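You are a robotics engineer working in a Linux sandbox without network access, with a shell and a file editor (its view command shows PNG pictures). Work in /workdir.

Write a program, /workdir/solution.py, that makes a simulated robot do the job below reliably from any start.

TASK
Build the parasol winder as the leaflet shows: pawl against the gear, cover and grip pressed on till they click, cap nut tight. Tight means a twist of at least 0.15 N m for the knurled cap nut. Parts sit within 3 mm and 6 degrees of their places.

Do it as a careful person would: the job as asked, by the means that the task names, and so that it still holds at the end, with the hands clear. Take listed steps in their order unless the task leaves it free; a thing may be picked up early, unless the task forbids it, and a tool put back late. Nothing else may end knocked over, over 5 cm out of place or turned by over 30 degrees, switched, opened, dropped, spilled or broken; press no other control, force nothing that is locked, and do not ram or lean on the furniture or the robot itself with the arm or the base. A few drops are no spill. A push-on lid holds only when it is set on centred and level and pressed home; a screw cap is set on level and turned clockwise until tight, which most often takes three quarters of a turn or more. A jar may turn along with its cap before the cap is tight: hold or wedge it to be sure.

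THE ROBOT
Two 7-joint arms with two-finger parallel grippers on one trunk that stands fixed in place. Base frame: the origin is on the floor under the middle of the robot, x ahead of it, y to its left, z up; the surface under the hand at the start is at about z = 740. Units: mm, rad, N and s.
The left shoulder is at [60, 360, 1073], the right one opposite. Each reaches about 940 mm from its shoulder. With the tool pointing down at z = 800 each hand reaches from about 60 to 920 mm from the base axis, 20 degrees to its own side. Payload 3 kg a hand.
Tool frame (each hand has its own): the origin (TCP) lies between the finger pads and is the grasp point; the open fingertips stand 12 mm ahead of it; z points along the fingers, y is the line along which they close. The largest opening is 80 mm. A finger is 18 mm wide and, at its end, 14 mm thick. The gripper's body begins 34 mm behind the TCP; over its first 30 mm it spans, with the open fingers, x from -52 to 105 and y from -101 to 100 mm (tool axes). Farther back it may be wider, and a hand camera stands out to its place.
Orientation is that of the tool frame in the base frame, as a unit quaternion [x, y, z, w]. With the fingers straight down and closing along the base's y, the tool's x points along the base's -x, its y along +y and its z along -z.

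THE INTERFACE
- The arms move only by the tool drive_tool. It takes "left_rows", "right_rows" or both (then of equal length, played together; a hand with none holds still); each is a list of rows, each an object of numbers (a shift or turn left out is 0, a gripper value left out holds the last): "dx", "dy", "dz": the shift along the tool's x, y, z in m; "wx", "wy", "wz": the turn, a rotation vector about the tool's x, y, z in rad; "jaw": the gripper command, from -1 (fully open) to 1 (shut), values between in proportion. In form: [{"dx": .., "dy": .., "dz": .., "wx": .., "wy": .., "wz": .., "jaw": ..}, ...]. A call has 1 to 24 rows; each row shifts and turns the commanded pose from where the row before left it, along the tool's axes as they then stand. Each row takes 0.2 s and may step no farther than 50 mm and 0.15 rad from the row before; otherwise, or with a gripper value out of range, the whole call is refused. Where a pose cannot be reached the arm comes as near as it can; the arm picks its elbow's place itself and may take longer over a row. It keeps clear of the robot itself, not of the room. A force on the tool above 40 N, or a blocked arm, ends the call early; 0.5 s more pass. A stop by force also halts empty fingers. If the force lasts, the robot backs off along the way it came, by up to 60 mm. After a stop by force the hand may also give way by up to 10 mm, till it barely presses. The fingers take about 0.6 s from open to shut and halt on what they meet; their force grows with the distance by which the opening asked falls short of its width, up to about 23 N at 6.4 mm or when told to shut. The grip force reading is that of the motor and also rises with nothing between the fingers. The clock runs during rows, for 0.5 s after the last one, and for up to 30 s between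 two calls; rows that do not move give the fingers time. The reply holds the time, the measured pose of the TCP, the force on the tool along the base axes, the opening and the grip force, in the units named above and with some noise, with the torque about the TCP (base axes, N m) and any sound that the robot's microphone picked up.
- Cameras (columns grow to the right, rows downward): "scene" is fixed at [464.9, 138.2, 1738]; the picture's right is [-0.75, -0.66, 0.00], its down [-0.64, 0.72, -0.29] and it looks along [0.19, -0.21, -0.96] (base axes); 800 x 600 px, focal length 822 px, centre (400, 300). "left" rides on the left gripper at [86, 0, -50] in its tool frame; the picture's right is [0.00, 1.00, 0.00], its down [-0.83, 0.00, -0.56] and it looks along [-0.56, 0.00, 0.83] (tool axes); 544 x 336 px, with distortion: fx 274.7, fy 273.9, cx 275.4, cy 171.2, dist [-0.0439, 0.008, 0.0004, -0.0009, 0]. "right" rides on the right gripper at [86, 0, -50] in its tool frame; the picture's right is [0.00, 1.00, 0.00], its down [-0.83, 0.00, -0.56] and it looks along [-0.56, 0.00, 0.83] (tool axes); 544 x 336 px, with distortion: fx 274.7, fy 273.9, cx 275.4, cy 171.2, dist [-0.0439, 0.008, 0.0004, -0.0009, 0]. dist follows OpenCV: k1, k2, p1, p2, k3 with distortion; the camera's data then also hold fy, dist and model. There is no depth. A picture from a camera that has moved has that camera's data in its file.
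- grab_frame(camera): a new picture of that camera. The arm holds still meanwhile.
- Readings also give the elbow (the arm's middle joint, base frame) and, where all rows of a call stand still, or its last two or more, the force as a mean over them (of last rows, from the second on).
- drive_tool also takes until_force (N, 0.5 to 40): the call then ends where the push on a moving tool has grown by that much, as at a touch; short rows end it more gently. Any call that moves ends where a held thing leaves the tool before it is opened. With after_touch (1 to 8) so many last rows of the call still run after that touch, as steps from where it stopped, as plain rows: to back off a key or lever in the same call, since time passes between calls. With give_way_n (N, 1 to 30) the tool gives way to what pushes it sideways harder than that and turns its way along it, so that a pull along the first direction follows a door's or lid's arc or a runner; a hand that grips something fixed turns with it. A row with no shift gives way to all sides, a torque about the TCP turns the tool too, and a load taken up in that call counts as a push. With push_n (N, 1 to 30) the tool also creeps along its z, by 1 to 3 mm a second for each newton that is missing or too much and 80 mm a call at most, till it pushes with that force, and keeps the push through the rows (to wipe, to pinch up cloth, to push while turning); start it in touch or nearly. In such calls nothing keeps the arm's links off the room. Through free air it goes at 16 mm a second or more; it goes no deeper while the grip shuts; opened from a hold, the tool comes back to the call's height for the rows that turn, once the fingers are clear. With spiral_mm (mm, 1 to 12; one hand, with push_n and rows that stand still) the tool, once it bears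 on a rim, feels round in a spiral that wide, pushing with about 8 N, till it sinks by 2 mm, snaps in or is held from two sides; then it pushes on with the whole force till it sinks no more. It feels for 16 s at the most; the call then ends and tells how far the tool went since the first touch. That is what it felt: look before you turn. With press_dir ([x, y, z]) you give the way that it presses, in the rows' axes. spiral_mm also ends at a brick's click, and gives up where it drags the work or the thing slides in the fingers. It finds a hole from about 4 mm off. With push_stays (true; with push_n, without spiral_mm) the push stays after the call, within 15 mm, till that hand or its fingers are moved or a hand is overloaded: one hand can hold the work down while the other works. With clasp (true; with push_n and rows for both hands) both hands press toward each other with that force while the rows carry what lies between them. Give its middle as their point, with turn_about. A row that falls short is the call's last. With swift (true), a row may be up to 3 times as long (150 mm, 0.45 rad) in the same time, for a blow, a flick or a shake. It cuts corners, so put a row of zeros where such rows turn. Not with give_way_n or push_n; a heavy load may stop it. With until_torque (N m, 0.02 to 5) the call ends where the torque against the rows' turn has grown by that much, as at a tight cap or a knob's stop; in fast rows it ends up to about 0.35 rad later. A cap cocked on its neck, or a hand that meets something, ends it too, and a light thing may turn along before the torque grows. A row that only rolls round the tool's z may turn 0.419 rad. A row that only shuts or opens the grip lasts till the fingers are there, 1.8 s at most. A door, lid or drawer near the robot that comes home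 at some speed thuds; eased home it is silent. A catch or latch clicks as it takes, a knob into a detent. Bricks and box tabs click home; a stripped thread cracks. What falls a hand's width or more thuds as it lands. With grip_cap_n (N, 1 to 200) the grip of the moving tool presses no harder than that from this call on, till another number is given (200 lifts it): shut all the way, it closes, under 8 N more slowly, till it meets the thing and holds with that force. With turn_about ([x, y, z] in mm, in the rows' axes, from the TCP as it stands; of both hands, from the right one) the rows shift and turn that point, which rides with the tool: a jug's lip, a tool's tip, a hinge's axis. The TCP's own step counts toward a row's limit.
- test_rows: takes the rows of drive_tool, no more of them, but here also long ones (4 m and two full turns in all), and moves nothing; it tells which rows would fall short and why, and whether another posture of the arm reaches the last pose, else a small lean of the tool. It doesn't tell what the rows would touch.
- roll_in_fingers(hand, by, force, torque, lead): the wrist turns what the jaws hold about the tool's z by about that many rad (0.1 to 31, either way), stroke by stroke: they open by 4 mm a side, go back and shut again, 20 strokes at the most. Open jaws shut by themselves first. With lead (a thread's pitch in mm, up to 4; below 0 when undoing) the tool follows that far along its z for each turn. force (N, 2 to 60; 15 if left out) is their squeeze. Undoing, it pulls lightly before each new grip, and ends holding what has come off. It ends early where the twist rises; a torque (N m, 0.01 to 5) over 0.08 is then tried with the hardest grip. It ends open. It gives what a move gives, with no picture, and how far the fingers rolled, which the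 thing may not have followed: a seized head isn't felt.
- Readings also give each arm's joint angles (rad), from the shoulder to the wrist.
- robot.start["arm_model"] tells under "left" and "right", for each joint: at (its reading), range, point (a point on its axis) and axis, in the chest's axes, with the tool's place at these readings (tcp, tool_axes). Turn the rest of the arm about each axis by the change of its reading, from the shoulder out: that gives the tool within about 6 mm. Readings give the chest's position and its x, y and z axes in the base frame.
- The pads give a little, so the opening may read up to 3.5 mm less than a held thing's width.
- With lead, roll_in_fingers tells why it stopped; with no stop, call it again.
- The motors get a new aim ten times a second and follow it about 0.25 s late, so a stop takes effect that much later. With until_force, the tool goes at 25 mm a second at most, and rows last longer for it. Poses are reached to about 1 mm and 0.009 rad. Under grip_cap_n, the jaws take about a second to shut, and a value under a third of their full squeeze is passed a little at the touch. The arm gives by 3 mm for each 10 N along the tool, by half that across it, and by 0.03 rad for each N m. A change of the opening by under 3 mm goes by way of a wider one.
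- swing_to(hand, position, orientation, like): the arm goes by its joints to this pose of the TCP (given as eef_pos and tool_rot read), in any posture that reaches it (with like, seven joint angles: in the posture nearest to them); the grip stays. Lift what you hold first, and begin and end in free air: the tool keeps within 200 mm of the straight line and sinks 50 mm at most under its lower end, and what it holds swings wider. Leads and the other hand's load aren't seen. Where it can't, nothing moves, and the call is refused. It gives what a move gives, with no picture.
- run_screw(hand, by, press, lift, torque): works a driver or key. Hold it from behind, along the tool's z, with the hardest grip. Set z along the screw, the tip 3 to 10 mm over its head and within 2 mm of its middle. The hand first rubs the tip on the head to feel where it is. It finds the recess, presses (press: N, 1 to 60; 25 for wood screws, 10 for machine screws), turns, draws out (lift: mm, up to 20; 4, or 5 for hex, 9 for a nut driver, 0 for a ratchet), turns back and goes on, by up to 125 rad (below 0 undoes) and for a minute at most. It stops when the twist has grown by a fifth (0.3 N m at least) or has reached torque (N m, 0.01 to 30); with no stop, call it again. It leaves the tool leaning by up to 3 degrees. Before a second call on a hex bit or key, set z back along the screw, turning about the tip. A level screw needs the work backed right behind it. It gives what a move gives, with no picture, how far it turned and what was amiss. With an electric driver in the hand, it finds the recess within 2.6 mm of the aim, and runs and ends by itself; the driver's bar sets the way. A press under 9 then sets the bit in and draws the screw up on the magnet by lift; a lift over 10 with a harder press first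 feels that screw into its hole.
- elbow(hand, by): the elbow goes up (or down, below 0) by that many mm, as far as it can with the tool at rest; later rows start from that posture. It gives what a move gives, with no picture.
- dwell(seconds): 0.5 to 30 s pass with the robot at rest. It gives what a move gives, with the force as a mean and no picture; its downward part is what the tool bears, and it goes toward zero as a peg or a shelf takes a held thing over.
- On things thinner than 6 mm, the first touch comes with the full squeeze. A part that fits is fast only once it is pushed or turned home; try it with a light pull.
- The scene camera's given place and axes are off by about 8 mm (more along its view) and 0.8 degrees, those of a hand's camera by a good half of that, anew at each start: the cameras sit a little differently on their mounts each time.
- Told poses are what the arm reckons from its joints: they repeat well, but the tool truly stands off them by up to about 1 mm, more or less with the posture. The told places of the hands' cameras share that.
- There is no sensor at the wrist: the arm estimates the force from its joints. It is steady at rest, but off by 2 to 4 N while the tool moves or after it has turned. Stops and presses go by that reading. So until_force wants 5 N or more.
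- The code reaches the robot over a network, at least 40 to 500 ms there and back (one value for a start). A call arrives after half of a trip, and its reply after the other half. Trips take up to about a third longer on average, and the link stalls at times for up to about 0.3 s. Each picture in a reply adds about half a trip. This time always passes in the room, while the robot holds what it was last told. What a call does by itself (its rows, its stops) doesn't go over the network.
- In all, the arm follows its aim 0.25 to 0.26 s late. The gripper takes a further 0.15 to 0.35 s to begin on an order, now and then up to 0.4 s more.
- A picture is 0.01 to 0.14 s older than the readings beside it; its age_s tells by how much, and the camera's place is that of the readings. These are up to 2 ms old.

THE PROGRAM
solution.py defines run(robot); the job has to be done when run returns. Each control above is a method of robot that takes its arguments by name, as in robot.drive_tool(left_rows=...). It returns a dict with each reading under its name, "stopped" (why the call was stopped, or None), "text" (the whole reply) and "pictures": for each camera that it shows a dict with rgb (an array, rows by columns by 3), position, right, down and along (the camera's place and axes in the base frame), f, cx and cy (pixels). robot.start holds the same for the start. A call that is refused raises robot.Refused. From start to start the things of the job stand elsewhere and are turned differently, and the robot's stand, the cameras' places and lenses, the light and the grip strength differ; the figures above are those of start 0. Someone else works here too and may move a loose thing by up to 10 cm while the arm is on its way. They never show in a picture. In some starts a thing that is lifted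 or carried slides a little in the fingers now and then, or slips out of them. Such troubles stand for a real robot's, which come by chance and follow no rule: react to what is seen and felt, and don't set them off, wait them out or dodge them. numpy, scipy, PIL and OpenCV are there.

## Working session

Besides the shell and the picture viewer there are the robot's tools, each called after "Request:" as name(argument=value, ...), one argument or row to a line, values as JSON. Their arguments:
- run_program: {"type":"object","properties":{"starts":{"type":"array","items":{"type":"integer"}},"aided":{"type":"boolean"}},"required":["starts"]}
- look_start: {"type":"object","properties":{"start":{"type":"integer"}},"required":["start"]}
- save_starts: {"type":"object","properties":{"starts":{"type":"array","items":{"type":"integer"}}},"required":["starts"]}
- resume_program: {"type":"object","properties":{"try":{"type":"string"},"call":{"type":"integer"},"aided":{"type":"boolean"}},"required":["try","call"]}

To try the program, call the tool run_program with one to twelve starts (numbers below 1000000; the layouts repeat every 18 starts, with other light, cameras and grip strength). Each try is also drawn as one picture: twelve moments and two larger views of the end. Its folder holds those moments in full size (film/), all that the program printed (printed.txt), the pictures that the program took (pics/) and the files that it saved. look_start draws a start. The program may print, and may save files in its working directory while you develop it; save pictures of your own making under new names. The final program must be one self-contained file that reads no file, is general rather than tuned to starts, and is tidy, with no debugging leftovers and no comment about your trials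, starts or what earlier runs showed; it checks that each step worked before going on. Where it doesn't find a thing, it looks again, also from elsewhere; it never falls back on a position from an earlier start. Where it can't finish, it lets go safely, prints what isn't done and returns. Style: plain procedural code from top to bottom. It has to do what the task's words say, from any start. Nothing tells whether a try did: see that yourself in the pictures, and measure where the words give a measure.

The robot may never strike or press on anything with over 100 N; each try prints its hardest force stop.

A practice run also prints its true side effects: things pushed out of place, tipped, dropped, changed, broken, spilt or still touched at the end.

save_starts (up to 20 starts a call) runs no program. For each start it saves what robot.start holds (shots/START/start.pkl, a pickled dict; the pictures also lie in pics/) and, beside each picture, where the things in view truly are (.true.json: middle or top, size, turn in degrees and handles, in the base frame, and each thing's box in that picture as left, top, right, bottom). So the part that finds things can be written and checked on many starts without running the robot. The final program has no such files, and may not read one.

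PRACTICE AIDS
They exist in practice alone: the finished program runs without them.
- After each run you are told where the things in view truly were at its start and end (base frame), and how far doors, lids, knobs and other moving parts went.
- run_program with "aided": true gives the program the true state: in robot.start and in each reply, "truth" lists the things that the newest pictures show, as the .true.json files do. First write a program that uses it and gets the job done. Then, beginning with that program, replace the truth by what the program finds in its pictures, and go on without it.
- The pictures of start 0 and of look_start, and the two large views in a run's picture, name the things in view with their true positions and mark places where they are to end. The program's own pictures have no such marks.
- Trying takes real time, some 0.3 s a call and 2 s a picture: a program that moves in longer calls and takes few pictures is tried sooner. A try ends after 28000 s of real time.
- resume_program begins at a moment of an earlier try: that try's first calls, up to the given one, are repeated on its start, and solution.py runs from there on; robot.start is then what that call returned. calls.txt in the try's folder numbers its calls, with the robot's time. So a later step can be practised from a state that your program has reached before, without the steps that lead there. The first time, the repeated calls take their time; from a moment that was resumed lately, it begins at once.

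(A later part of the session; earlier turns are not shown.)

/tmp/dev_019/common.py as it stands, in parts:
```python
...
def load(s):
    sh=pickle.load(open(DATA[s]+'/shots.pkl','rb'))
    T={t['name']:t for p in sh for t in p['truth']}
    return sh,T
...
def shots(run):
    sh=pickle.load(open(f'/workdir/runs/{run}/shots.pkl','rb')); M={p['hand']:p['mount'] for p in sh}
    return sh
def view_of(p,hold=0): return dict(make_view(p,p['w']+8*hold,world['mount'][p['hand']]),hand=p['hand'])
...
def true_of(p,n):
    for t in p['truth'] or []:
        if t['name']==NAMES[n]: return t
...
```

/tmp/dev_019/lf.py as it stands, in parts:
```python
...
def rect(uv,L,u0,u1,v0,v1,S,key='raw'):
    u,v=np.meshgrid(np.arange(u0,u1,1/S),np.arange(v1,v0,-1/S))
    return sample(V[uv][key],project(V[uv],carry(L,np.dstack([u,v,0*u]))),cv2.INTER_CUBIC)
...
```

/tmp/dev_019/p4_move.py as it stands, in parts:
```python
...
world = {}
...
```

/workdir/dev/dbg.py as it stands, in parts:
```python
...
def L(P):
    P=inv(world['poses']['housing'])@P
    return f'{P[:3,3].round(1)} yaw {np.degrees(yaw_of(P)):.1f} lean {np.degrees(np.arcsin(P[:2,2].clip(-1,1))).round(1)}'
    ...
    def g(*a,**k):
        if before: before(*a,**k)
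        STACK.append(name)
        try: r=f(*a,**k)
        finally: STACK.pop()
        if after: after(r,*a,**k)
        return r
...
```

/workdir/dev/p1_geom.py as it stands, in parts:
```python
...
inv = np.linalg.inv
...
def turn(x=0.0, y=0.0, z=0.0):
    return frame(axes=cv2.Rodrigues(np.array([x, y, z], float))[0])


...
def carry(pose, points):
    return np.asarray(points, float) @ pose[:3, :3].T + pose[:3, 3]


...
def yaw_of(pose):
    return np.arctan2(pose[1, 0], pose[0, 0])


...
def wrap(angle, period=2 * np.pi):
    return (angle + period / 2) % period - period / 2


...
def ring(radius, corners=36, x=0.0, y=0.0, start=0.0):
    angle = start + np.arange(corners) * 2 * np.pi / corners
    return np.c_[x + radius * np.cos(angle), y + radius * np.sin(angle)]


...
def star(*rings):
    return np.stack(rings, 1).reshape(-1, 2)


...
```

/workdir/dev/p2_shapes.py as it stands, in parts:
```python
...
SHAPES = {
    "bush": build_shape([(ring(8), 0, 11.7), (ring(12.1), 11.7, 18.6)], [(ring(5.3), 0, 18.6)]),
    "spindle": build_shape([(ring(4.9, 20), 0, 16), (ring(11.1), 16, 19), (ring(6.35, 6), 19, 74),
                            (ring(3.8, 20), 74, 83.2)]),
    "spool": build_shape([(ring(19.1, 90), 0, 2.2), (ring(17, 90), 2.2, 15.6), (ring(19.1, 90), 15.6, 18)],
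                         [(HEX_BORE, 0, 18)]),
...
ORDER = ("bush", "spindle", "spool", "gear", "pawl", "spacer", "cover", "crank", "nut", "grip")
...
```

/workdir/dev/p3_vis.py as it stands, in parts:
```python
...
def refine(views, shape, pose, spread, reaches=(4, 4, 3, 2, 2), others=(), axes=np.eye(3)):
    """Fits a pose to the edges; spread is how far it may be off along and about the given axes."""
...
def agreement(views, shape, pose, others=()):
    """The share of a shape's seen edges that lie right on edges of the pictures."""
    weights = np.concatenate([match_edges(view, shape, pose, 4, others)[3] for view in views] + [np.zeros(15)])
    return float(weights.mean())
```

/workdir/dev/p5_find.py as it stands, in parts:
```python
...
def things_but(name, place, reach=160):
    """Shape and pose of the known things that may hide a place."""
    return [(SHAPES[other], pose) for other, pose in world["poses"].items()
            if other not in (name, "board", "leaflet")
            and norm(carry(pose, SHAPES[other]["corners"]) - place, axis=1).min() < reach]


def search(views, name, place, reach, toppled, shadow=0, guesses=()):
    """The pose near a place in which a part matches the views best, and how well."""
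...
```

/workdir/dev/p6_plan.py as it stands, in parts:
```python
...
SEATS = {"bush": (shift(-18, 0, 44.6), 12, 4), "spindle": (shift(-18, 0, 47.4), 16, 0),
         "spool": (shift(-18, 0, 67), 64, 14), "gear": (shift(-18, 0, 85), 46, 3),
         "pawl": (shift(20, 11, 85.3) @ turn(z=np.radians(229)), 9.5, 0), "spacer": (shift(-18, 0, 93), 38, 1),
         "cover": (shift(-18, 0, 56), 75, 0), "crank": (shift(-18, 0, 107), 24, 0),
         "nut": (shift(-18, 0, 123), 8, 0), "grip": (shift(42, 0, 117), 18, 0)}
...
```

```bash
cd /workdir; dev/show 021_start7 | awk '/# 292/{f=1} /== spool/{f=0} f' | cut -c1-170 | awk 'NR<6 || NR>16'; grep -a MOVED runs/021_start7/printed.txt | cut -c1-170; grep -a -A6 "pick bush" runs/021_start{5,9,11,12,13,16}/printed.txt | grep -a "insert\|CHECK" | cut -c1-130
```

```text
# 292 [insert, press] l [-18.6 0. 73.4] F [-3.8 -0.5 -1.4] w 22.8 [went: [0.7, 0.5, 0.1], SANK]
inhand [-0. -0. 0.] [ 0.1 -0.3 -2.2] ag 0.51 [-18.3 0.4 69.8] yaw 137.8 lean [-0.6 -0.2] <bush -19,1 z69 y306 t0>
# 297 [fit, insert] l [-18.1 0.2 73.4] F [-1.8 -0.4 0.7] w 22.8 [TOUCH]
# 298 [insert, press] l [-17.7 -0.7 73.6] F [-1.2 -2.1 0.1] w 22.8 [went: [-0.9, -0.4, 0.2], SANK]
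inhand [-0. -0. 0.] [ 0.1 -0.2 -2.4] ag 0.51 [-18.1 -0.5 70. ] yaw 138.0 lean [-0.5 -0.6] <bush -18,0 z69 y304 t1>
Trying again: the bush does not go on.
== bush call 334 t 516.1
search bush 2 0.67 [-183.4 14.2 9.4] yaw 90.9 lean [-0. 0.] <bush -183,14 z0 y259 t0>
pick bush left fit z 24.0 pitch 0.0 yaws -116.0 -72.0 open 14
grasped [-0.7 -0.1 -0.5] [ 0.2 -0.2 -0.3] w 22.4 ag 0.66
inhand [-0.2 -0.9 -0.6] [-0. -0.5 -2.4] ag 0.49 [-17.4 0. 70.9] yaw 137.3 lean [-0.5 -0.6] <bush -19,0 z70 y303 t2>
CHECK bush 0.5 0.66 2 [-17.9 -0.1 45.1] yaw -0.1 lean [-0.4 -1.4] <bush -18,0 z45 y301 t0>
== spindle call 374 t 577.1
search spindle 2 0.42 [344. -5.5 31.7] yaw 115.8 lean [ 0. -0.1] <spindle 344,-7 z-11 y176 t0>
pick spindle right fit z 60.0 pitch 0.0 yaws 26.0 90.0 open 14
grasped [-0.6 0. -0.5] [ 0. 0.4 -0. ] w 10.5 ag 0.53
inhand [-0.1 -0.5 -1.2] [-0. 0.3 -0.9] ag 0.41 [-17.5 -1.1 78.9] yaw -179.0 lean [-0.4 0.1] <spindle -19,-1 z76 y240 t0>
# 405 [insert, press] r [-19.7 2.4 108.2] F [-2.1 2.1 3.5] w 10.5 [went: [1.6, 0.3, -0.6]]
CHECK spindle 1.1 0.47 2 [-18.2 1.2 48.5] yaw -2.8 lean [-0. -0.2] <spindle -18,1 z47 y238 t0>
== turn_into_place call 419 t 665.8
!! MOVED crank arm [660.0, 10.0, 871.0] [666.0, 12.0, 872.0] 3 call 1228 ['fit', 'insert', 'press', 'drive', 'drive']
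!! MOVED winder spindle [662.0, 38.0, 843.0] [661.0, 38.0, 848.0] 0 call 1232 ['fit', 'insert', 'drive', 'drive']
!! MOVED brass ratchet gear [662.0, 38.0, 843.0] [661.0, 38.0, 847.0] 0 call 1232 ['fit', 'insert', 'drive', 'drive']
!! MOVED crank arm [667.0, 10.0, 874.0] [665.0, 9.0, 878.0] 3 call 1232 ['fit', 'insert', 'drive', 'drive']
!! MOVED beige winder cover [660.0, 20.0, 829.0] [659.0, 21.0, 833.0] 0 call 1232 ['fit', 'insert', 'drive', 'drive']
!! MOVED winder spindle [661.0, 38.0, 848.0] [661.0, 38.0, 840.0] 1 call 1233 ['fit', 'insert', 'drive', 'drive']
!! MOVED cord spool [661.0, 38.0, 834.0] [661.0, 38.0, 827.0] 1 call 1233 ['fit', 'insert', 'drive', 'drive']
!! MOVED brass ratchet gear [661.0, 38.0, 847.0] [662.0, 38.0, 840.0] 1 call 1233 ['fit', 'insert', 'drive', 'drive']
!! MOVED spacer sleeve [661.0, 38.0, 858.0] [661.0, 38.0, 851.0] 1 call 1233 ['fit', 'insert', 'drive', 'drive']
!! MOVED crank arm [665.0, 9.0, 878.0] [665.0, 10.0, 871.0] 3 call 1233 ['fit', 'insert', 'drive', 'drive']
!! MOVED knurled cap nut [662.0, 35.0, 882.0] [661.0, 39.0, 882.0] 0 call 1494 ['fit', 'insert', 'drive', 'drive']
!! MOVED knurled cap nut [661.0, 39.0, 882.0] [662.0, 35.0, 882.0] 3 call 1503 ['fit', 'insert', 'drive', 'drive']
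!! MOVED knurled cap nut [662.0, 35.0, 882.0] [661.0, 39.0, 882.0] 0 call 1504 ['fit', 'insert', 'drive', 'drive']
runs/021_start5/printed.txt-# 149 ['insert', 'travel'] r [-16.9 -0.4 95.1] F [-1.9 -0.1 -0.1] w 27.4 ['heard: thud']
runs/021_start5/printed.txt-CHECK bush inf 0.09 2 [-18.1 -0.7 58.9] yaw -0.2 lean [0.5 0.5] <bush -7,15 z56 y269 t0>
runs/021_start5/printed.txt-# 272 ['fit', 'insert'] r [-17. 1.5 80.4] F [-1.3 -0.3 -1.2] w 22.2 ['stopped in row 6 (right hand): t
runs/021_start5/printed.txt-# 273 ['insert', 'press'] r [-16.9 0.5 73.2] F [0.1 0.7 0.7] w 22.2 ['the right tool went since the fi
runs/021_start5/printed.txt-CHECK bush 0.3 0.64 2 [-17.6 0.2 44.9] yaw -0.7 lean [ 0.1 -1.6] <bush -18,0 z45 y284 t0>
runs/021_start9/printed.txt-CHECK bush inf 0.1 2 [-17.7 0. 58.9] yaw -0.4 lean [-0.1 -0.4] <bush -257,170 z-11 y327 t0>
runs/021_start9/printed.txt-CHECK bush 0.7 0.62 2 [-17.6 0.2 45.3] yaw 0.5 lean [ 0.2 -1.3] <bush -18,0 z45 y343 t0>
runs/021_start11/printed.txt-CHECK bush 0.0 0.65 2 [-18.4 0. 44.6] yaw -1.8 lean [-0. -1.5] <bush -18,0 z45 y160 t0>
runs/021_start12/printed.txt-CHECK bush 0.2 0.69 2 [-18.2 0.8 44.8] yaw 0.3 lean [ 0. -1.2] <bush -18,1 z45 y283 t0>
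runs/021_start13/printed.txt-CHECK bush 0.7 0.58 2 [-18.1 -0.4 45.3] yaw 2.1 lean [ 0.3 -1.5] <bush -18,0 z45 y51 t0>
runs/021_start16/printed.txt-CHECK bush inf 0.09 2 [-18.1 0.4 56.2] yaw 0.1 lean [-0. -1.] <bush -26,113 z0 y196 t0>
runs/021_start16/printed.txt-CHECK bush 0.6 0.54 2 [-18.6 0.6 45.2] yaw 0.8 lean [ 0.3 -1.1] <bush -19,0 z45 y256 t0>
```

```bash
cd /workdir; dev/show 021_start7 | awk '/# 1109/{f=1} f' | grep -av MOVED | tail -n +7 | cut -c1-190 | head -42
```

```text
search nut 2 0.53 [157.5 73.2 7.5] yaw 102.9 lean [-0. 0.] <nut 158,73 z0 y66 t0>
pick nut right fit z 14.0 pitch 0.0 yaws 85.0 54.0 open 14
grasped [ 0.2 0. -0. ] [ 0. -0. -0.1] w 24.5 ag 0.54
inhand [-2.4 -0.7 0.3] [ 0. 0.4 -0.6] ag 0.47 [-20.4 2.8 144.7] yaw 72.4 lean [-0.4 -0. ] <nut -20,2 z144 y35 t0>
INJECT nut near 2 5
# 1227 [fit, insert] r [-18. 0.2 149.8] F [-0.3 1.8 1.6] w 24.1 [TOUCH]
# 1228 [insert, press] r [-19.3 2.1 148.5] F [-2.9 2.1 5.3] w 24.1 [went: [2.0, 1.6, -1.1]]
inhand [-0.5 0. 3.9] [-0. 0.8 -1.4] ag 0.4 [-18.7 3.4 133.6] yaw 73.0 lean [-0.5 0.6] <nut -18,3 z133 y37 t1>
# 1232 [fit, insert] r [-17.1 0.2 155.8] F [ 1. 0.1 -4.3] w 24.1 [heard: pop]
# 1233 [fit, insert] r [-17.1 0.7 148.8] F [0.7 1.9 0. ] w 24.1 [TOUCH]
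CHECK nut 8.0 0.49 2 [-17.7 0.7 131. ] yaw 1.0 lean [0.1 0.8] <nut -18,1 z130 y36 t0>
== tighten call 1243 t 1896.1
CHECK nut 7.6 0.51 2 [-17.8 0.8 130.6] yaw 1.0 lean [0.1 0.3] <nut -18,1 z130 y36 t0>
twists 63 -0.1 0.1 -0.0 0.1 0.0 -0.0 0.0 0.1 -0.0 0.1 -0.1 0.2 -0.0 0.1 0.0 -0.0 -0.0 0.1 0.1 -0.0 -0.0 0.1 0.1 0.1 0.1 0.1 0.1 0.1 0.0 -0.0 0.1 0.0 0.0 0.0 0.0 0.1 -0.0 0.0 -0.0 0.1 0.1 0.1
CHECK nut -0.2 0.49 2 [-17.7 1.4 122.8] yaw 5.0 lean [0.1 0.1] <nut -18,1 z123 y329 t0>
== grip call 1442 t 2244.6
# 1451 [fit] l [ 1.6 0.1 112.7] F [ 1.2 -0.7 1.7] w 26.6 [heard: snap, TOUCH]
CHECK crank 0.4 0.43 2 [-18.2 0.4 107.4] yaw 1.7 lean [0.5 0. ] <crank 10,2 z107 y1 t0> [-18.8 0.7 122. ] yaw -1.6 lean [0.1 0.9] <spindle -18,1 z47 y235 t0>
search grip 2 0.57 [222.6 89.2 18.3] yaw 103.1 lean [ 0. -0.1] <grip 223,88 z0 y230 t0>
pick grip right fit z 26.0 pitch 0.0 yaws 50.0 -8.0 open 14
grasped [-0.2 -0.2 0.3] [0. 0.1 0.1] w 22.0 ag 0.45
inhand [-5.2 -0. 2.4] [-0. -0. -2.1] ag 0.24 [ 43.4 6.8 147.1] yaw 47.3 lean [ 0.2 -0.4] <grip 44,2 z150 y172 t1>
# 1493 [fit, insert] r [ 41.6 -1.8 157.2] F [ 0.2 0.2 -0.6] w 21.7 [TOUCH]
inhand [-0.2 -0.2 -0.1] [-0. 0. 2.1] ag 0.22 [ 42.6 2.2 148.2] yaw 42.9 lean [-0.1 -0.1] <grip 42,-3 z151 y169 t1>
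# 1498 [fit, insert] r [ 40.7 -4.6 164. ] F [-0.3 -3.7 -0.2] w 21.7 [TOUCH]
inhand [-0.1 -0.2 -0. ] [ 0. 0. -0.1] ag 0.21 [ 41.6 0.3 148.8] yaw 45.3 lean [0.1 0. ] <grip 41,-4 z151 y171 t1>
# 1503 [fit, insert] r [ 40.6 -1. 157. ] F [0.5 0.5 1.9] w 21.7 [TOUCH]
inhand [ 0.1 -0.4 0.1] [ 0.1 0.1 -2.3] ag 0.25 [ 42.3 2.9 148.7] yaw 47.1 lean [-0. 0.1] <grip 42,-2 z151 y171 t1>
# 1508 [fit, insert] r [ 39.8 -4.8 156.8] F [-0.6 0.2 -0.6] w 21.7 [TOUCH]
inhand [ 0.1 -0.3 0.1] [ 0.2 2.8 -3.2] ag 0.37 [ 41.6 -2.5 148.9] yaw 48.4 lean [0.2 3. ] <grip 41,-6 z152 y169 t0>
# 1515 [insert, press] r [ 40.3 0.4 141.3] F [-0.2 -0.4 3. ] w 21.7 [heard: snap]
CHECK grip -0.3 0.65 2 [ 41.7 2.4 116.7] yaw 1.1 lean [0.9 0.1] <grip 42,3 z116 y166 t1>
== line_up call 1525 t 2381.3
pick grip right fit z 38.0 pitch 0.0 yaws 69.0 67.0 open 14
grasped [-0.4 0.5 -0.9] [ 0. -0.1 0. ] w 22.0 ag 0.62
CHECK grip -0.1 0.63 2 [ 41.2 0.1 116.9] yaw 1.9 lean [0.5 0. ] <grip 41,0 z117 y164 t0>
== line_up call 1545 t 2409.3
The winder is built.
elbows [389, 384] maxF (8, 1230)
mem 438
END 10 {cover, grip} <bush -19,1 z45 y309 t0> <spindle -19,1 z47 y234 t0> <spool -19,1 z67 y171 t0> <gear -19,1 z85 y351 t0> <pawl 14,5 z85 y222 t0> <spacer -19,1 z93 y343 t0> <cover -0,0 z5
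```

```bash
cd /workdir; cat runs/01[6-9]*/printed.txt runs/021*/printed.txt | grep -a "^CHECK" | python3 -c "
import sys,re,collections
D=collections.defaultdict(list)
for l in sys.stdin:
    w=l.split(); n=w[1]; m=re.search('<'+n+r' (-?\d+),(-?\d+) z(-?\d+)',l)
    if not m: continue
    x,y,z=map(int,m.groups()); ex={'pawl':(15,6),'cover':(0,0),'crank':(10,0),'grip':(42,0)}.get(n,(-18,0))
    D[n,abs(x-ex[0])<7 and abs(y-ex[1])<7 and z>40].append(float(w[3]))
for k in sorted(D): v=sorted(D[k]); print(k,len(v),v[:4] if k[1] else v[-4:])
"
```

```text
('bush', False) 6 [0.09, 0.09, 0.1, 0.1]
('bush', True) 22 [0.54, 0.54, 0.58, 0.58]
('cover', False) 4 [0.18, 0.2, 0.28, 0.29]
('cover', True) 21 [0.5, 0.5, 0.51, 0.51]
('crank', False) 4 [0.1, 0.11, 0.12, 0.15]
('crank', True) 48 [0.43, 0.47, 0.48, 0.48]
('gear', False) 4 [0.15, 0.16, 0.18, 0.18]
('gear', True) 21 [0.35, 0.39, 0.39, 0.41]
('grip', False) 13 [0.12, 0.12, 0.12, 0.12]
('grip', True) 32 [0.12, 0.16, 0.18, 0.22]
('nut', False) 2 [0.17, 0.18]
('nut', True) 55 [0.41, 0.41, 0.43, 0.45]
('pawl', False) 4 [0.17, 0.19, 0.2, 0.21]
('pawl', True) 57 [0.46, 0.49, 0.49, 0.51]
('spacer', False) 7 [0.15, 0.17, 0.18, 0.18]
('spacer', True) 20 [0.51, 0.51, 0.52, 0.52]
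('spindle', False) 4 [0.13, 0.14, 0.15, 0.15]
('spindle', True) 22 [0.42, 0.44, 0.44, 0.45]
('spool', False) 2 [0.11, 0.14]
('spool', True) 21 [0.45, 0.46, 0.46, 0.47]
```

```bash
cd /workdir; for s in 13 11 16; do grep -a "CHECK pawl" runs/021_start$s/printed.txt | cut -c1-220; done; cat > /tmp/a.py <<'E'
exec(open('/workdir/dev/common.py').read())
for run in ('021_start13','021_start11','021_start16','021_start12'):
    S=shots(run); last=None
    for p in S:
        t=true_of(p,'pawl'); g=true_of(p,'gear')
        if t and g and t['centre'][2]>830:
            k=(round((t['yaw']+90)%360),round((g['yaw']+90+15)%30-15))
            if k!=last: print(f"{p['n']} {p['tag'].split('/')[0][:5]} {p['part']} {k}",end=' | ')
            last=k
    print('\n')
E
python3 /tmp/a.py
```

```text
CHECK pawl -0.2 0.58 2 [19.8 10.5 85.1] yaw -127.7 lean [-0. -0.3] <pawl 15,4 z85 y233 t0> [-19. -0.7 121.8] yaw -2.0 lean [-0.2 -0.3] <spindle -19,0 z47 y178 t0> <gear -19,-1 z85 y298 t0>
CHECK pawl -0.3 0.51 2 [19.9 10.7 85. ] yaw -142.4 lean [-0.3 0.2] <pawl 14,6 z85 y219 t0> [-19. -0.7 121.9] yaw -2.6 lean [-0.3 0. ] <spindle -19,0 z47 y178 t0> <gear -19,-1 z85 y298 t0>
CHECK pawl -0.7 0.49 2 [19.8 11. 84.6] yaw -138.3 lean [-0.2 0.3] <pawl 14,6 z85 y222 t0> [-19.3 -0.6 121.9] yaw -2.0 lean [-0.3 0.3] <spindle -19,0 z47 y178 t0> <gear -19,-1 z85 y298 t0>
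CHECK pawl inf 0.19 2 [20. 11.3 81.7] yaw -159.7 lean [0. 0.] <pawl 221,52 z0 y302 t0> [-19.4 -0.6 121.8] yaw -0.3 lean [-0.3 -0. ] <spindle -19,0 z47 y178 t0> <gear -19,0 z85 y58 t0>
CHECK pawl -0.7 0.59 2 [19.5 10.9 84.6] yaw -133.0 lean [-0.2 0.2] <pawl 15,5 z85 y228 t0> [-19.8 -0.3 121.8] yaw -0.4 lean [-0.3 0.2] <spindle -19,0 z47 y178 t0> <gear -19,0 z85 y58 t0>
CHECK pawl -0.6 0.63 2 [20.2 10.6 84.7] yaw -137.8 lean [-0.1 0.5] <pawl 14,5 z85 y223 t0> [-19.4 -0.3 121.8] yaw -1.0 lean [-0.4 0.3] <spindle -19,0 z47 y178 t0> <gear -19,0 z85 y58 t0>
CHECK pawl -0.1 0.62 2 [20.5 10.1 85.2] yaw -138.8 lean [-0.1 0.3] <pawl 15,5 z85 y222 t0> [-19.3 -0.4 121.8] yaw -1.6 lean [-0.4 0.4] <spindle -19,0 z47 y178 t0> <gear -19,0 z85 y58 t0>
CHECK pawl inf 0.17 2 [19.9 11.1 82. ] yaw -147.4 lean [ 0.1 -0. ] <pawl 221,53 z0 y298 t0> [-17.5 0.5 121.7] yaw -0.3 lean [0.4 0.1] <spindle -18,1 z47 y0 t0> <gear -17,1 z85 y60 t0>
CHECK pawl -0.5 0.62 2 [19.7 10.3 84.8] yaw -132.5 lean [-0. 0.3] <pawl 14,5 z85 y228 t0> [-17.7 0.4 121.7] yaw -0.5 lean [0.2 0.1] <spindle -18,1 z47 y0 t0> <gear -17,1 z85 y60 t0>
CHECK pawl -0.6 0.6 2 [19.9 11.1 84.7] yaw -143.4 lean [-0. 0.2] <pawl 14,7 z85 y218 t0> [-17.9 0.4 121.7] yaw -0.4 lean [0.1 0.2] <spindle -18,1 z47 y0 t0> <gear -18,1 z85 y61 t0>
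CHECK pawl -0.9 0.59 2 [19.6 11.4 84.4] yaw -134.3 lean [-0.1 0.4] <pawl 14,6 z85 y226 t0> [-18. 0.6 121.7] yaw 0.4 lean [0.1 0.2] <spindle -18,1 z47 y0 t0> <gear -18,1 z85 y61 t0>
CHECK pawl -0.5 0.6 2 [19.3 10.9 84.8] yaw -137.3 lean [-0.3 0.3] <pawl 14,6 z85 y223 t0> [-17.9 0.4 121.7] yaw -0.4 lean [-0.1 0.2] <spindle -18,1 z47 y0 t0> <gear -18,1 z85 y61 t0>
CHECK pawl -0.6 0.62 2 [19.3 11.2 84.7] yaw -140.1 lean [-0.1 0. ] <pawl 14,6 z85 y221 t0> [-18. 0.6 121.7] yaw -0.3 lean [0.1 0.4] <spindle -18,1 z47 y0 t0> <gear -18,1 z85 y61 t0>
337 fit pawl (247, -2) | 348 fit pawl (233, -2) | 376 turn_ pawl (219, -2) | 400 turn_ pawl (222, -2) | 695 fit cover (227, -2) | 1101 tight nut (227, -4) | 1142 fit grip (227, -5) | 1167 fit grip (227, -4) | 1177 fit grip (227, -3) | 1583 line_ grip (227, -7) | 

567 fit pawl (229, -2) | 577 fit pawl (228, -2) | 605 turn_ pawl (223, -2) | 629 turn_ pawl (222, -2) | 732 fit cover (224, 1) | 1025 tight nut (224, -6) | 1095 line_ grip (224, -8) | 

565 fit pawl (223, 0) | 575 fit pawl (228, 0) | 601 turn_ pawl (218, 1) | 627 turn_ pawl (226, 1) | 653 turn_ pawl (223, 1) | 679 turn_ pawl (221, 1) | 857 fit spacer (222, -14) | 959 fit crank (223, 5) | 998 fit nut (223, 6) | 1198 tight nut (223, -8) | 1263 line_ grip (223, -11) | 

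697 fit pawl (238, -1) | 707 fit pawl (229, -1) | 733 turn_ pawl (222, -1) | 1006 fit crank (222, 0) | 1252 tight nut (223, -10) | 1314 fit grip (223, -8) | 1721 fit grip (223, -7) | 
```

```bash
cd /workdir; cat > dev/t18.py <<'E'
exec(open('/workdir/dev/common.py').read())
for d in sorted(sum((glob.glob('/workdir/runs/'+a+'*') for a in sys.argv[1:]),[])):
    run=os.path.basename(d)
    if not os.path.exists(d+'/shots.pkl'): continue
    S=shots(run); last=None; out=[]
    for p in S:
        t=true_of(p,'pawl'); g=true_of(p,'gear')
        if t and g and t['centre'][2]>830:
            k=(round((t['yaw']+90)%360),round((g['yaw']+90+15)%30-15))
            if p['part']=='pawl': out=[str(k)]
            elif last and k[0]!=last[0]: out.append(f"{p['tag'].split('/')[0][:5]} {p['part']} {k}")
            last=k
    J=pickle.load(open(d+'/joints.pkl','rb')); P=[p for p in S if p['part']=='cover' and 'held' in p]
    if P:
        p=P[-1]; js=[j for j in J if p['n']<j[0]<p['n']+4 and 'insert' in j[2]]; H=inv(p['poses']['housing'])
        out.append('spin %s'%carry(H@p['poses']['spindle'],(0,0,74))[:2].round(1)+' spacer %s'%carry(H@p['poses']['spacer'],(0,0,13))[:2].round(1)+' F %s'%(H[:3,:3]@js[-1][3][p['hand']][3]).round(0))
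    print(run,*out,last)
E
python3 dev/t18.py 017 019 021
```

```text
017_start20 None
017_start23 (221, -3) inspe cover (219, -3) inspe nut (220, -3) inspe grip (224, 6) spin [-17.6   0. ] spacer [-17.7   0.3] F [ 0. -1. -1.] (224, 7)
017_start29 (222, -2) inspe grip (240, 3) spin [-18.    0.4] spacer [-18.7   0.1] F [ 2. -2. -1.] (240, 3)
017_start31 (221, -1) inspe grip (231, 13) spin [-18.5  -0.3] spacer [-18.9  -0.4] F [ 5.  3. -3.] (231, 13)
019_start18 (222, -3) spin [-18.4   0.6] spacer [-19.1   0.2] F [ 1. -1.  0.] (222, -8)
019_start19 (221, -5) spin [-18.4   0.6] spacer [-18.8   0.3] F [ 2. -2.  1.] (221, -8)
019_start20 None
019_start21 (222, 0) spin [-18.4   0.4] spacer [-18.7   0.2] F [-0. -1. -2.] (222, -11)
019_start24 (221, -3) spin [-18.2  -0.4] spacer [-18.6  -0.4] F [-0. -4.  4.] (221, -3)
019_start26 (221, 0) fit crank (225, 4) spin [-17.2   0.2] spacer [-17.    0.1] F [-1. -3.  0.] (225, -12)
019_start28 (222, -1) spin [-17.3  -0.3] spacer [-18.   -0.3] F [ 0. -1. -2.] (222, -1)
019_start32 (221, 0) spin [-17.8   0.1] spacer [-18.2  -0.1] F [ 4. -2. -4.] (221, -6)
019_start33 (222, 2) spin [-17.7  -0.1] spacer [-18.3   0.1] F [-1.  1.  1.] (222, -5)
019_start35 (221, -2) spin [-17.6   0.3] spacer [-18.4  -0. ] F [-1. -0.  0.] (221, -11)
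021_start11 (222, -2) fit cover (224, 1) spin [-19.3  -0.4] spacer [-18.8  -0.1] F [ 1. -1.  1.] (224, -8)
021_start12 (222, -1) tight nut (223, -10) spin [-18.   1.] spacer [-18.4   1. ] F [-1. -1.  4.] (223, -7)
021_start13 (222, -2) fit cover (227, -2) spin [-19.1  -0.4] spacer [-19.3  -0.3] F [ 2.  5. -3.] (227, -7)
021_start16 (221, 1) fit spacer (222, -14) fit crank (223, 5) spin [-18.1   0. ] spacer [-18.9  -1.4] F [ 3.  3. -2.] (223, -11)
021_start4 (221, -1) (221, -1)
021_start5 (221, 0) spin [-18.8  -0.6] spacer [-18.4  -1.1] F [ 3.  4. -2.] (221, -7)
021_start7 (222, -3) spin [-18.5   0.6] spacer [-18.5   0.3] F [ 0.  1. -2.] (222, -3)
021_start9 (222, 0) spin [-16.9   0.1] spacer [-17.4   0.2] F [-1. -0. -2.] (222, -8)
```

```bash
cd /workdir; cat dev/lf.py; ls /tmp/*.png /workdir/*.png 2>/dev/null | head -40
```

```text
exec(open('common.py').read())
from scipy import optimize
sh=pickle.load(open('../runs/010_start12/shots.pkl','rb'))
W=pickle.load(open('../runs/009_start12/w83.pkl','rb'))
Lf=W['poses']['leaflet']
V={p['uv']:dict(make_view(p,p['w'],p['mount']),raw=np.asarray(p['rgb'])) for p in sh}
def rect(uv,L,u0,u1,v0,v1,S,key='raw'):
    u,v=np.meshgrid(np.arange(u0,u1,1/S),np.arange(v1,v0,-1/S))
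    return sample(V[uv][key],project(V[uv],carry(L,np.dstack([u,v,0*u]))),cv2.INTER_CUBIC)
def hp(a):
    a=np.log(a.mean(2).astype('f4')+20); return cv2.GaussianBlur(a,(0,0),1.5)-cv2.GaussianBlur(a,(0,0),8)
def pose(x): return Lf@about((0,150,0),turn(x[1]/100,x[2]/100))@shift(z=x[0])
def cost(x):
    L=pose(x);c=0
    for v in (95,160,230):
        for a,b in((-150,-50),(50,150)):
            A,B=[hp(rect((k,v),L,a+20,b-20,v-30,v+30,2,'rgb')) for k in(a,b)]
            c-=np.corrcoef(A.ravel(),B.ravel())[0,1]
    return c
if __name__=='__main__':
    z=min(np.arange(-20,5.),key=lambda z:cost((z,0,0)))
    r=optimize.minimize(cost,(z,0.1,0.1),method='Nelder-Mead',options={'initial_simplex':np.array([z,0,0])+np.vstack([np.zeros(3),np.eye(3)])});print(r.x,r.fun)
    L=pose(r.x); pickle.dump(L,open('/tmp/L.pkl','wb'))
    a=rect((-150,95),L,-208,-138,95,165,10); b=rect((-50,95),L,-108,-38,95,165,10)
    cv2.imwrite('/tmp/m.png',np.hstack([a,b])[...,::-1])
/tmp/m.png
/tmp/m0.png
/tmp/m1.png
/tmp/m2.png
/tmp/mA.png
/tmp/mB.png
```

```bash
cd /workdir/dev; cat > /tmp/a.py <<'E'
__name__='x'
exec(open('lf.py').read())
Lp=pickle.load(open('/tmp/L.pkl','rb')); print(list(V))
k=min(V,key=lambda uv:abs(uv[0]-118)+abs(uv[1]-53))
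a=rect(k,Lp,50,186,12,100,6); b=rect((-150,160),Lp,-208,-72,125,213,6)
cv2.imwrite('/tmp/m.png',np.hstack([a,b])[...,::-1])
E
python3 /tmp/a.py
```

```text
[(-150, 230), (-50, 230), (50, 230), (150, 230), (-150, 160), (-50, 160), (50, 160), (150, 160), (-150, 95), (-50, 95), (50, 95), (150, 95)]
```

View /tmp/m.png

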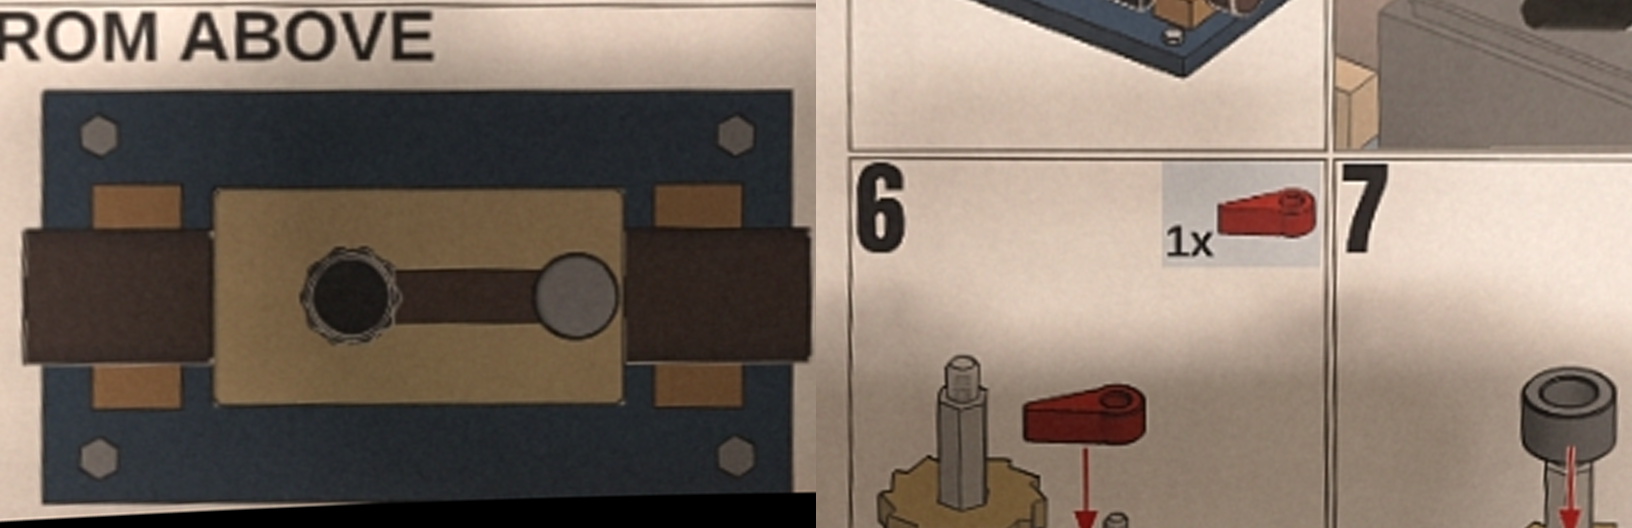

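```bash
cd /workdir/dev; cat > /tmp/a.py <<'E'
__name__='x'
exec(open('lf.py').read())
Lp=pickle.load(open('/tmp/L.pkl','rb'))
a=rect((-150,95),Lp,-205,-135,90,160,10); b=rect((-50,95),Lp,-122,-52,90,160,10)
cv2.imwrite('/tmp/m.png',np.hstack([a,b])[...,::-1])
# contact angle of the pawl against the gear, as the gear turns
g=star(ring(17.7, 12, start=-0.105), ring(20.45, 12)); out=[]
pw=SHAPES['pawl']['solids'][1][0]; pw=np.vstack([np.linspace(a,b,40) for a,b in zip(pw,np.roll(pw,-1,0))])
for gy in range(-16,16,2):
    G=(g@turn(z=np.radians(gy))[:2,:2].T+(-18,0)).astype('f4')
    for y in np.arange(245,200,-.25):
        P=pw@turn(z=np.radians(y))[:2,:2].T+(20,11)
        if max(cv2.pointPolygonTest(G,tuple(p),False) for p in P)>0: break
    out.append((gy,float(y)))
print(out)
E
python3 /tmp/a.py
```

```text
[(-16, 210.75), (-14, 212.75), (-12, 215.0), (-10, 218.0), (-8, 221.0), (-6, 220.25), (-4, 219.0), (-2, 217.5), (0, 216.5), (2, 215.0), (4, 213.75), (6, 212.0), (8, 210.25), (10, 208.75), (12, 209.5), (14, 210.75)]
```

View /tmp/m.png

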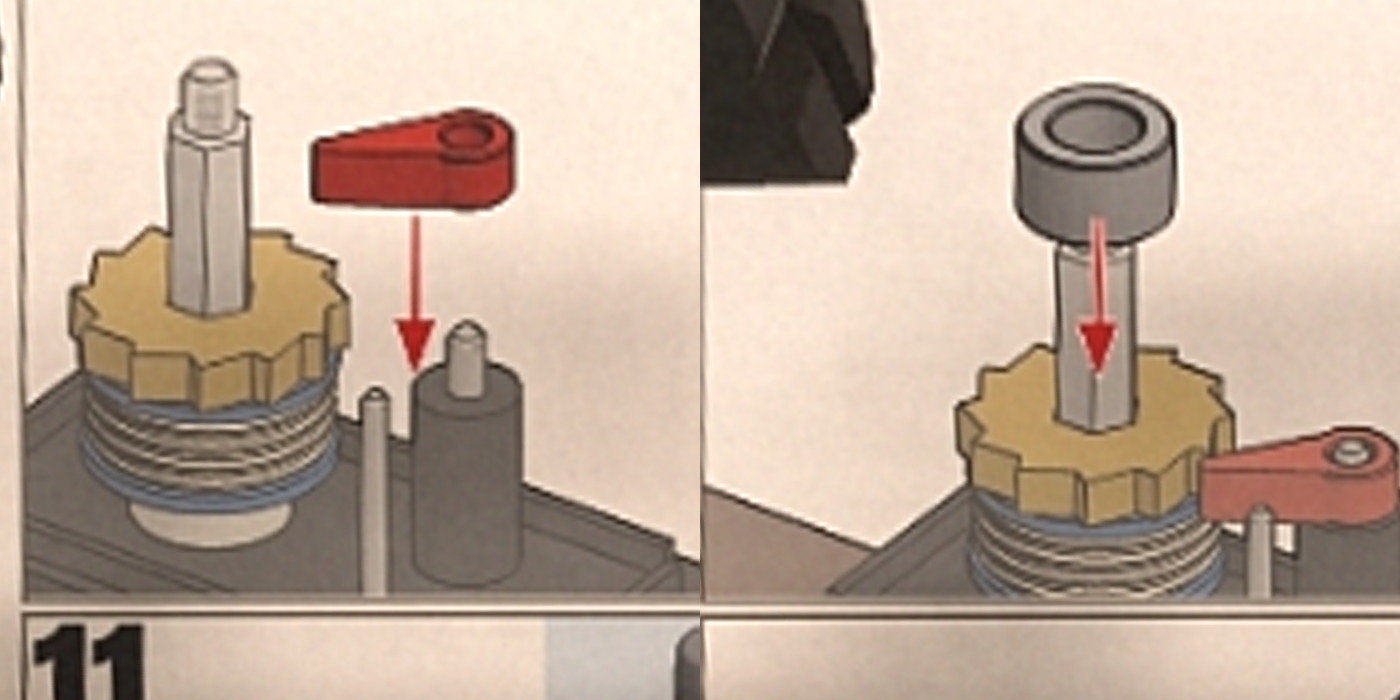

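```bash
cd /workdir; dev/show 021_start16 | awk '/INJECT spacer/{f=1} /== nut/{f=0} f' | grep -av "^search\|^==\|grasped" | cut -c1-200 | tail -n +4
```

```text
CHECK spacer inf 0.18 2 [-18.7 -0.2 90.6] yaw 0.8 lean [0.3 0.1] <spacer -331,-78 z-11 y357 t0> [-18. 0.6 121.7] yaw -0.3 lean [0.1 0.4] <spindle -18,1 z47 y0 t0>
detect spacer [-330.9 -79.3 -2.8] yaw 89.0 lean [-0. -0.] [0.37, 0.07, 0.08, 0.14, 0.14, 0.1, 0.11] <spacer -331,-78 z-11 y357 t0>
pick spacer left fit z 16.0 pitch 0.0 yaws -75.0 -87.0 open 14
inhand [-1.9 -0.4 -0.5] [ 0. -0.1 -0. ] ag 0.39 [-16.3 -1.4 146.7] yaw 74.9 lean [-0.2 -0.1] <spacer -18,-1 z147 y345 t0>
# 848 [fit, insert] l [-18.9 1.9 136.1] F [-0.9 -0.3 -0.3] w 21.6 [TOUCH]
# 849 [insert, press] l [-18.9 -0.7 107.5] F [ 4.1 -2.2 4.8] w 21.6 [went: [-2.7, -0.1, -0.9]]
CHECK spacer -0.3 0.51 2 [-19. -1.1 92.7] yaw 0.6 lean [ 0.7 -1.2] <spacer -19,-1 z93 y349 t0> [-18.1 0. 121.7] yaw 0.1 lean [0.1 0.1] <spindle -19,0 z47 y18 t0>
pick cover left fit z 46.0 pitch 0.0 yaws -59.0 -90.0 open 14
inhand [-1.5 -0.2 -2. ] [ 0. 0.1 -0. ] ag 0.32 [ 0.6 -1. 146. ] yaw 0.2 lean [0.2 0. ] <cover -0,-2 z145 y0 t0>
# 905 [fit, insert] l [ -4.9 0.9 100.9] F [ 3.2 -3.3 -2.1] w 57.6 [heard: snap, TOUCH]
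CHECK cover -0.3 0.5 2 [-18. 0. 55.7] yaw -0.0 lean [ 0.4 -0.2] <cover -0,0 z56 y0 t0> [-18.1 -0.4 121.7] yaw 3.4 lean [-0.1 -0.3] <spindle -19,-1 z47 y18 t0>
pick crank right fit z 16.0 pitch 0.0 yaws 13.0 70.0 open 14
inhand [ 0.5 -1. -0.3] [ 0.2 -0. -1.8] ag 0.5 [ 10.8 1. 146.4] yaw 5.2 lean [-0. 0.] <crank 10,1 z146 y5 t0>
# 949 [fit, insert] r [-18. 0.3 137.2] F [-1.9 0.8 -1.3] w 23.2 [TOUCH]
# 950 [insert, press] r [-19.1 0.1 123.6] F [-0.7 1. 0.3] w 23.2 [went: [0.0, 1.3, -13.4], SANK]
CHECK crank -0.5 0.53 2 [-19.3 -0.4 106.5] yaw 3.9 lean [1.3 0.2] <crank 10,2 z106 y4 t1> [-18.9 -0.1 121.7] yaw 3.0 lean [-0.6 -0.1] <spindle -19,0 z47 y7 t0>
```

```bash
cd /workdir; cat > dev/t19.py <<'E'
exec(open('/workdir/dev/common.py').read())
E={}
for d in sorted(sum((glob.glob('/workdir/runs/'+a+'*') for a in sys.argv[1:]),[])):
    run=os.path.basename(d)
    if not os.path.exists(d+'/shots.pkl'): continue
    S=shots(run); world['mount']={p['hand']:p['mount'] for p in S}
    for a,b in zip(S,S[1:]):
        if a['tag'].endswith('inspect') and b['tag']==a['tag'] and b['n']-a['n']<6 and a['part'] in('pawl','spacer','cover') and a['tag'].startswith('fit'):
            world['poses']=dict(b['poses']); t=true_of(b,'spindle'); o=true_of(b,a['part'])
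            if not t or not o or o['centre'][2]<820 or sum(P[2,3]>790 for P in b['poses'].values())!=ORDER.index(a['part'])+1: continue
            world['poses'][a['part']]=world['poses']['housing']@SEATS[a['part']][0]
            V=[view_of(a),view_of(b)]; sp=world['poses']['spindle']; sh=SHAPES['spindle']; oth=things_but('spindle',sp[:3,3])
            yaws=np.radians(np.arange(-30,30,6)); fits=[refine(V,sh,sp@turn(z=y),(0.5,0.5,0.2,0.01,0.01,0.05),(3,2,2),others=oth) for y in yaws]
            sc=np.array([agreement(V,sh,f,oth) for f in fits]); k=sc.argmax()
            err=lambda P:wrap(np.degrees(yaw_of(P))-t['yaw'],60)
            E.setdefault(a['part'],[]).append((err(fits[5]),err(fits[k])))
            if abs(err(fits[k]))>4 or abs(err(fits[5]))>4: print(run,a['part'],round(err(fits[5])),round(err(fits[k])),sc)
for n,e in E.items(): print(n,len(e),np.mean(e,0),np.std(e,0))
E
export OMP_NUM_THREADS=1 OPENBLAS_NUM_THREADS=1; time python3 dev/t19.py 019 021
```

```text
019_start18 cover 0 7 [0.27 0.26 0.27 0.26 0.3  0.31 0.31 0.31 0.29 0.29]
019_start21 pawl 0 -4 [0.15 0.18 0.19 0.25 0.3  0.26 0.22 0.19 0.16 0.14]
021_start16 spacer -18 -5 [0.16 0.16 0.16 0.21 0.23 0.21 0.23 0.24 0.24 0.19]
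021_start16 cover -16 -10 [0.19 0.18 0.17 0.16 0.17 0.21 0.25 0.24 0.24 0.21]
021_start7 cover 2 5 [0.24 0.24 0.24 0.25 0.27 0.32 0.32 0.27 0.26 0.25]
pawl 17 [-0.21 -1.03] [0.64 1.42]
spacer 17 [-0.7 -0.3] [4.45 1.55]
cover 16 [-0.12  1.05] [4.22 3.43]
real	0m52.402s
user	0m50.961s
sys	0m1.200s
```

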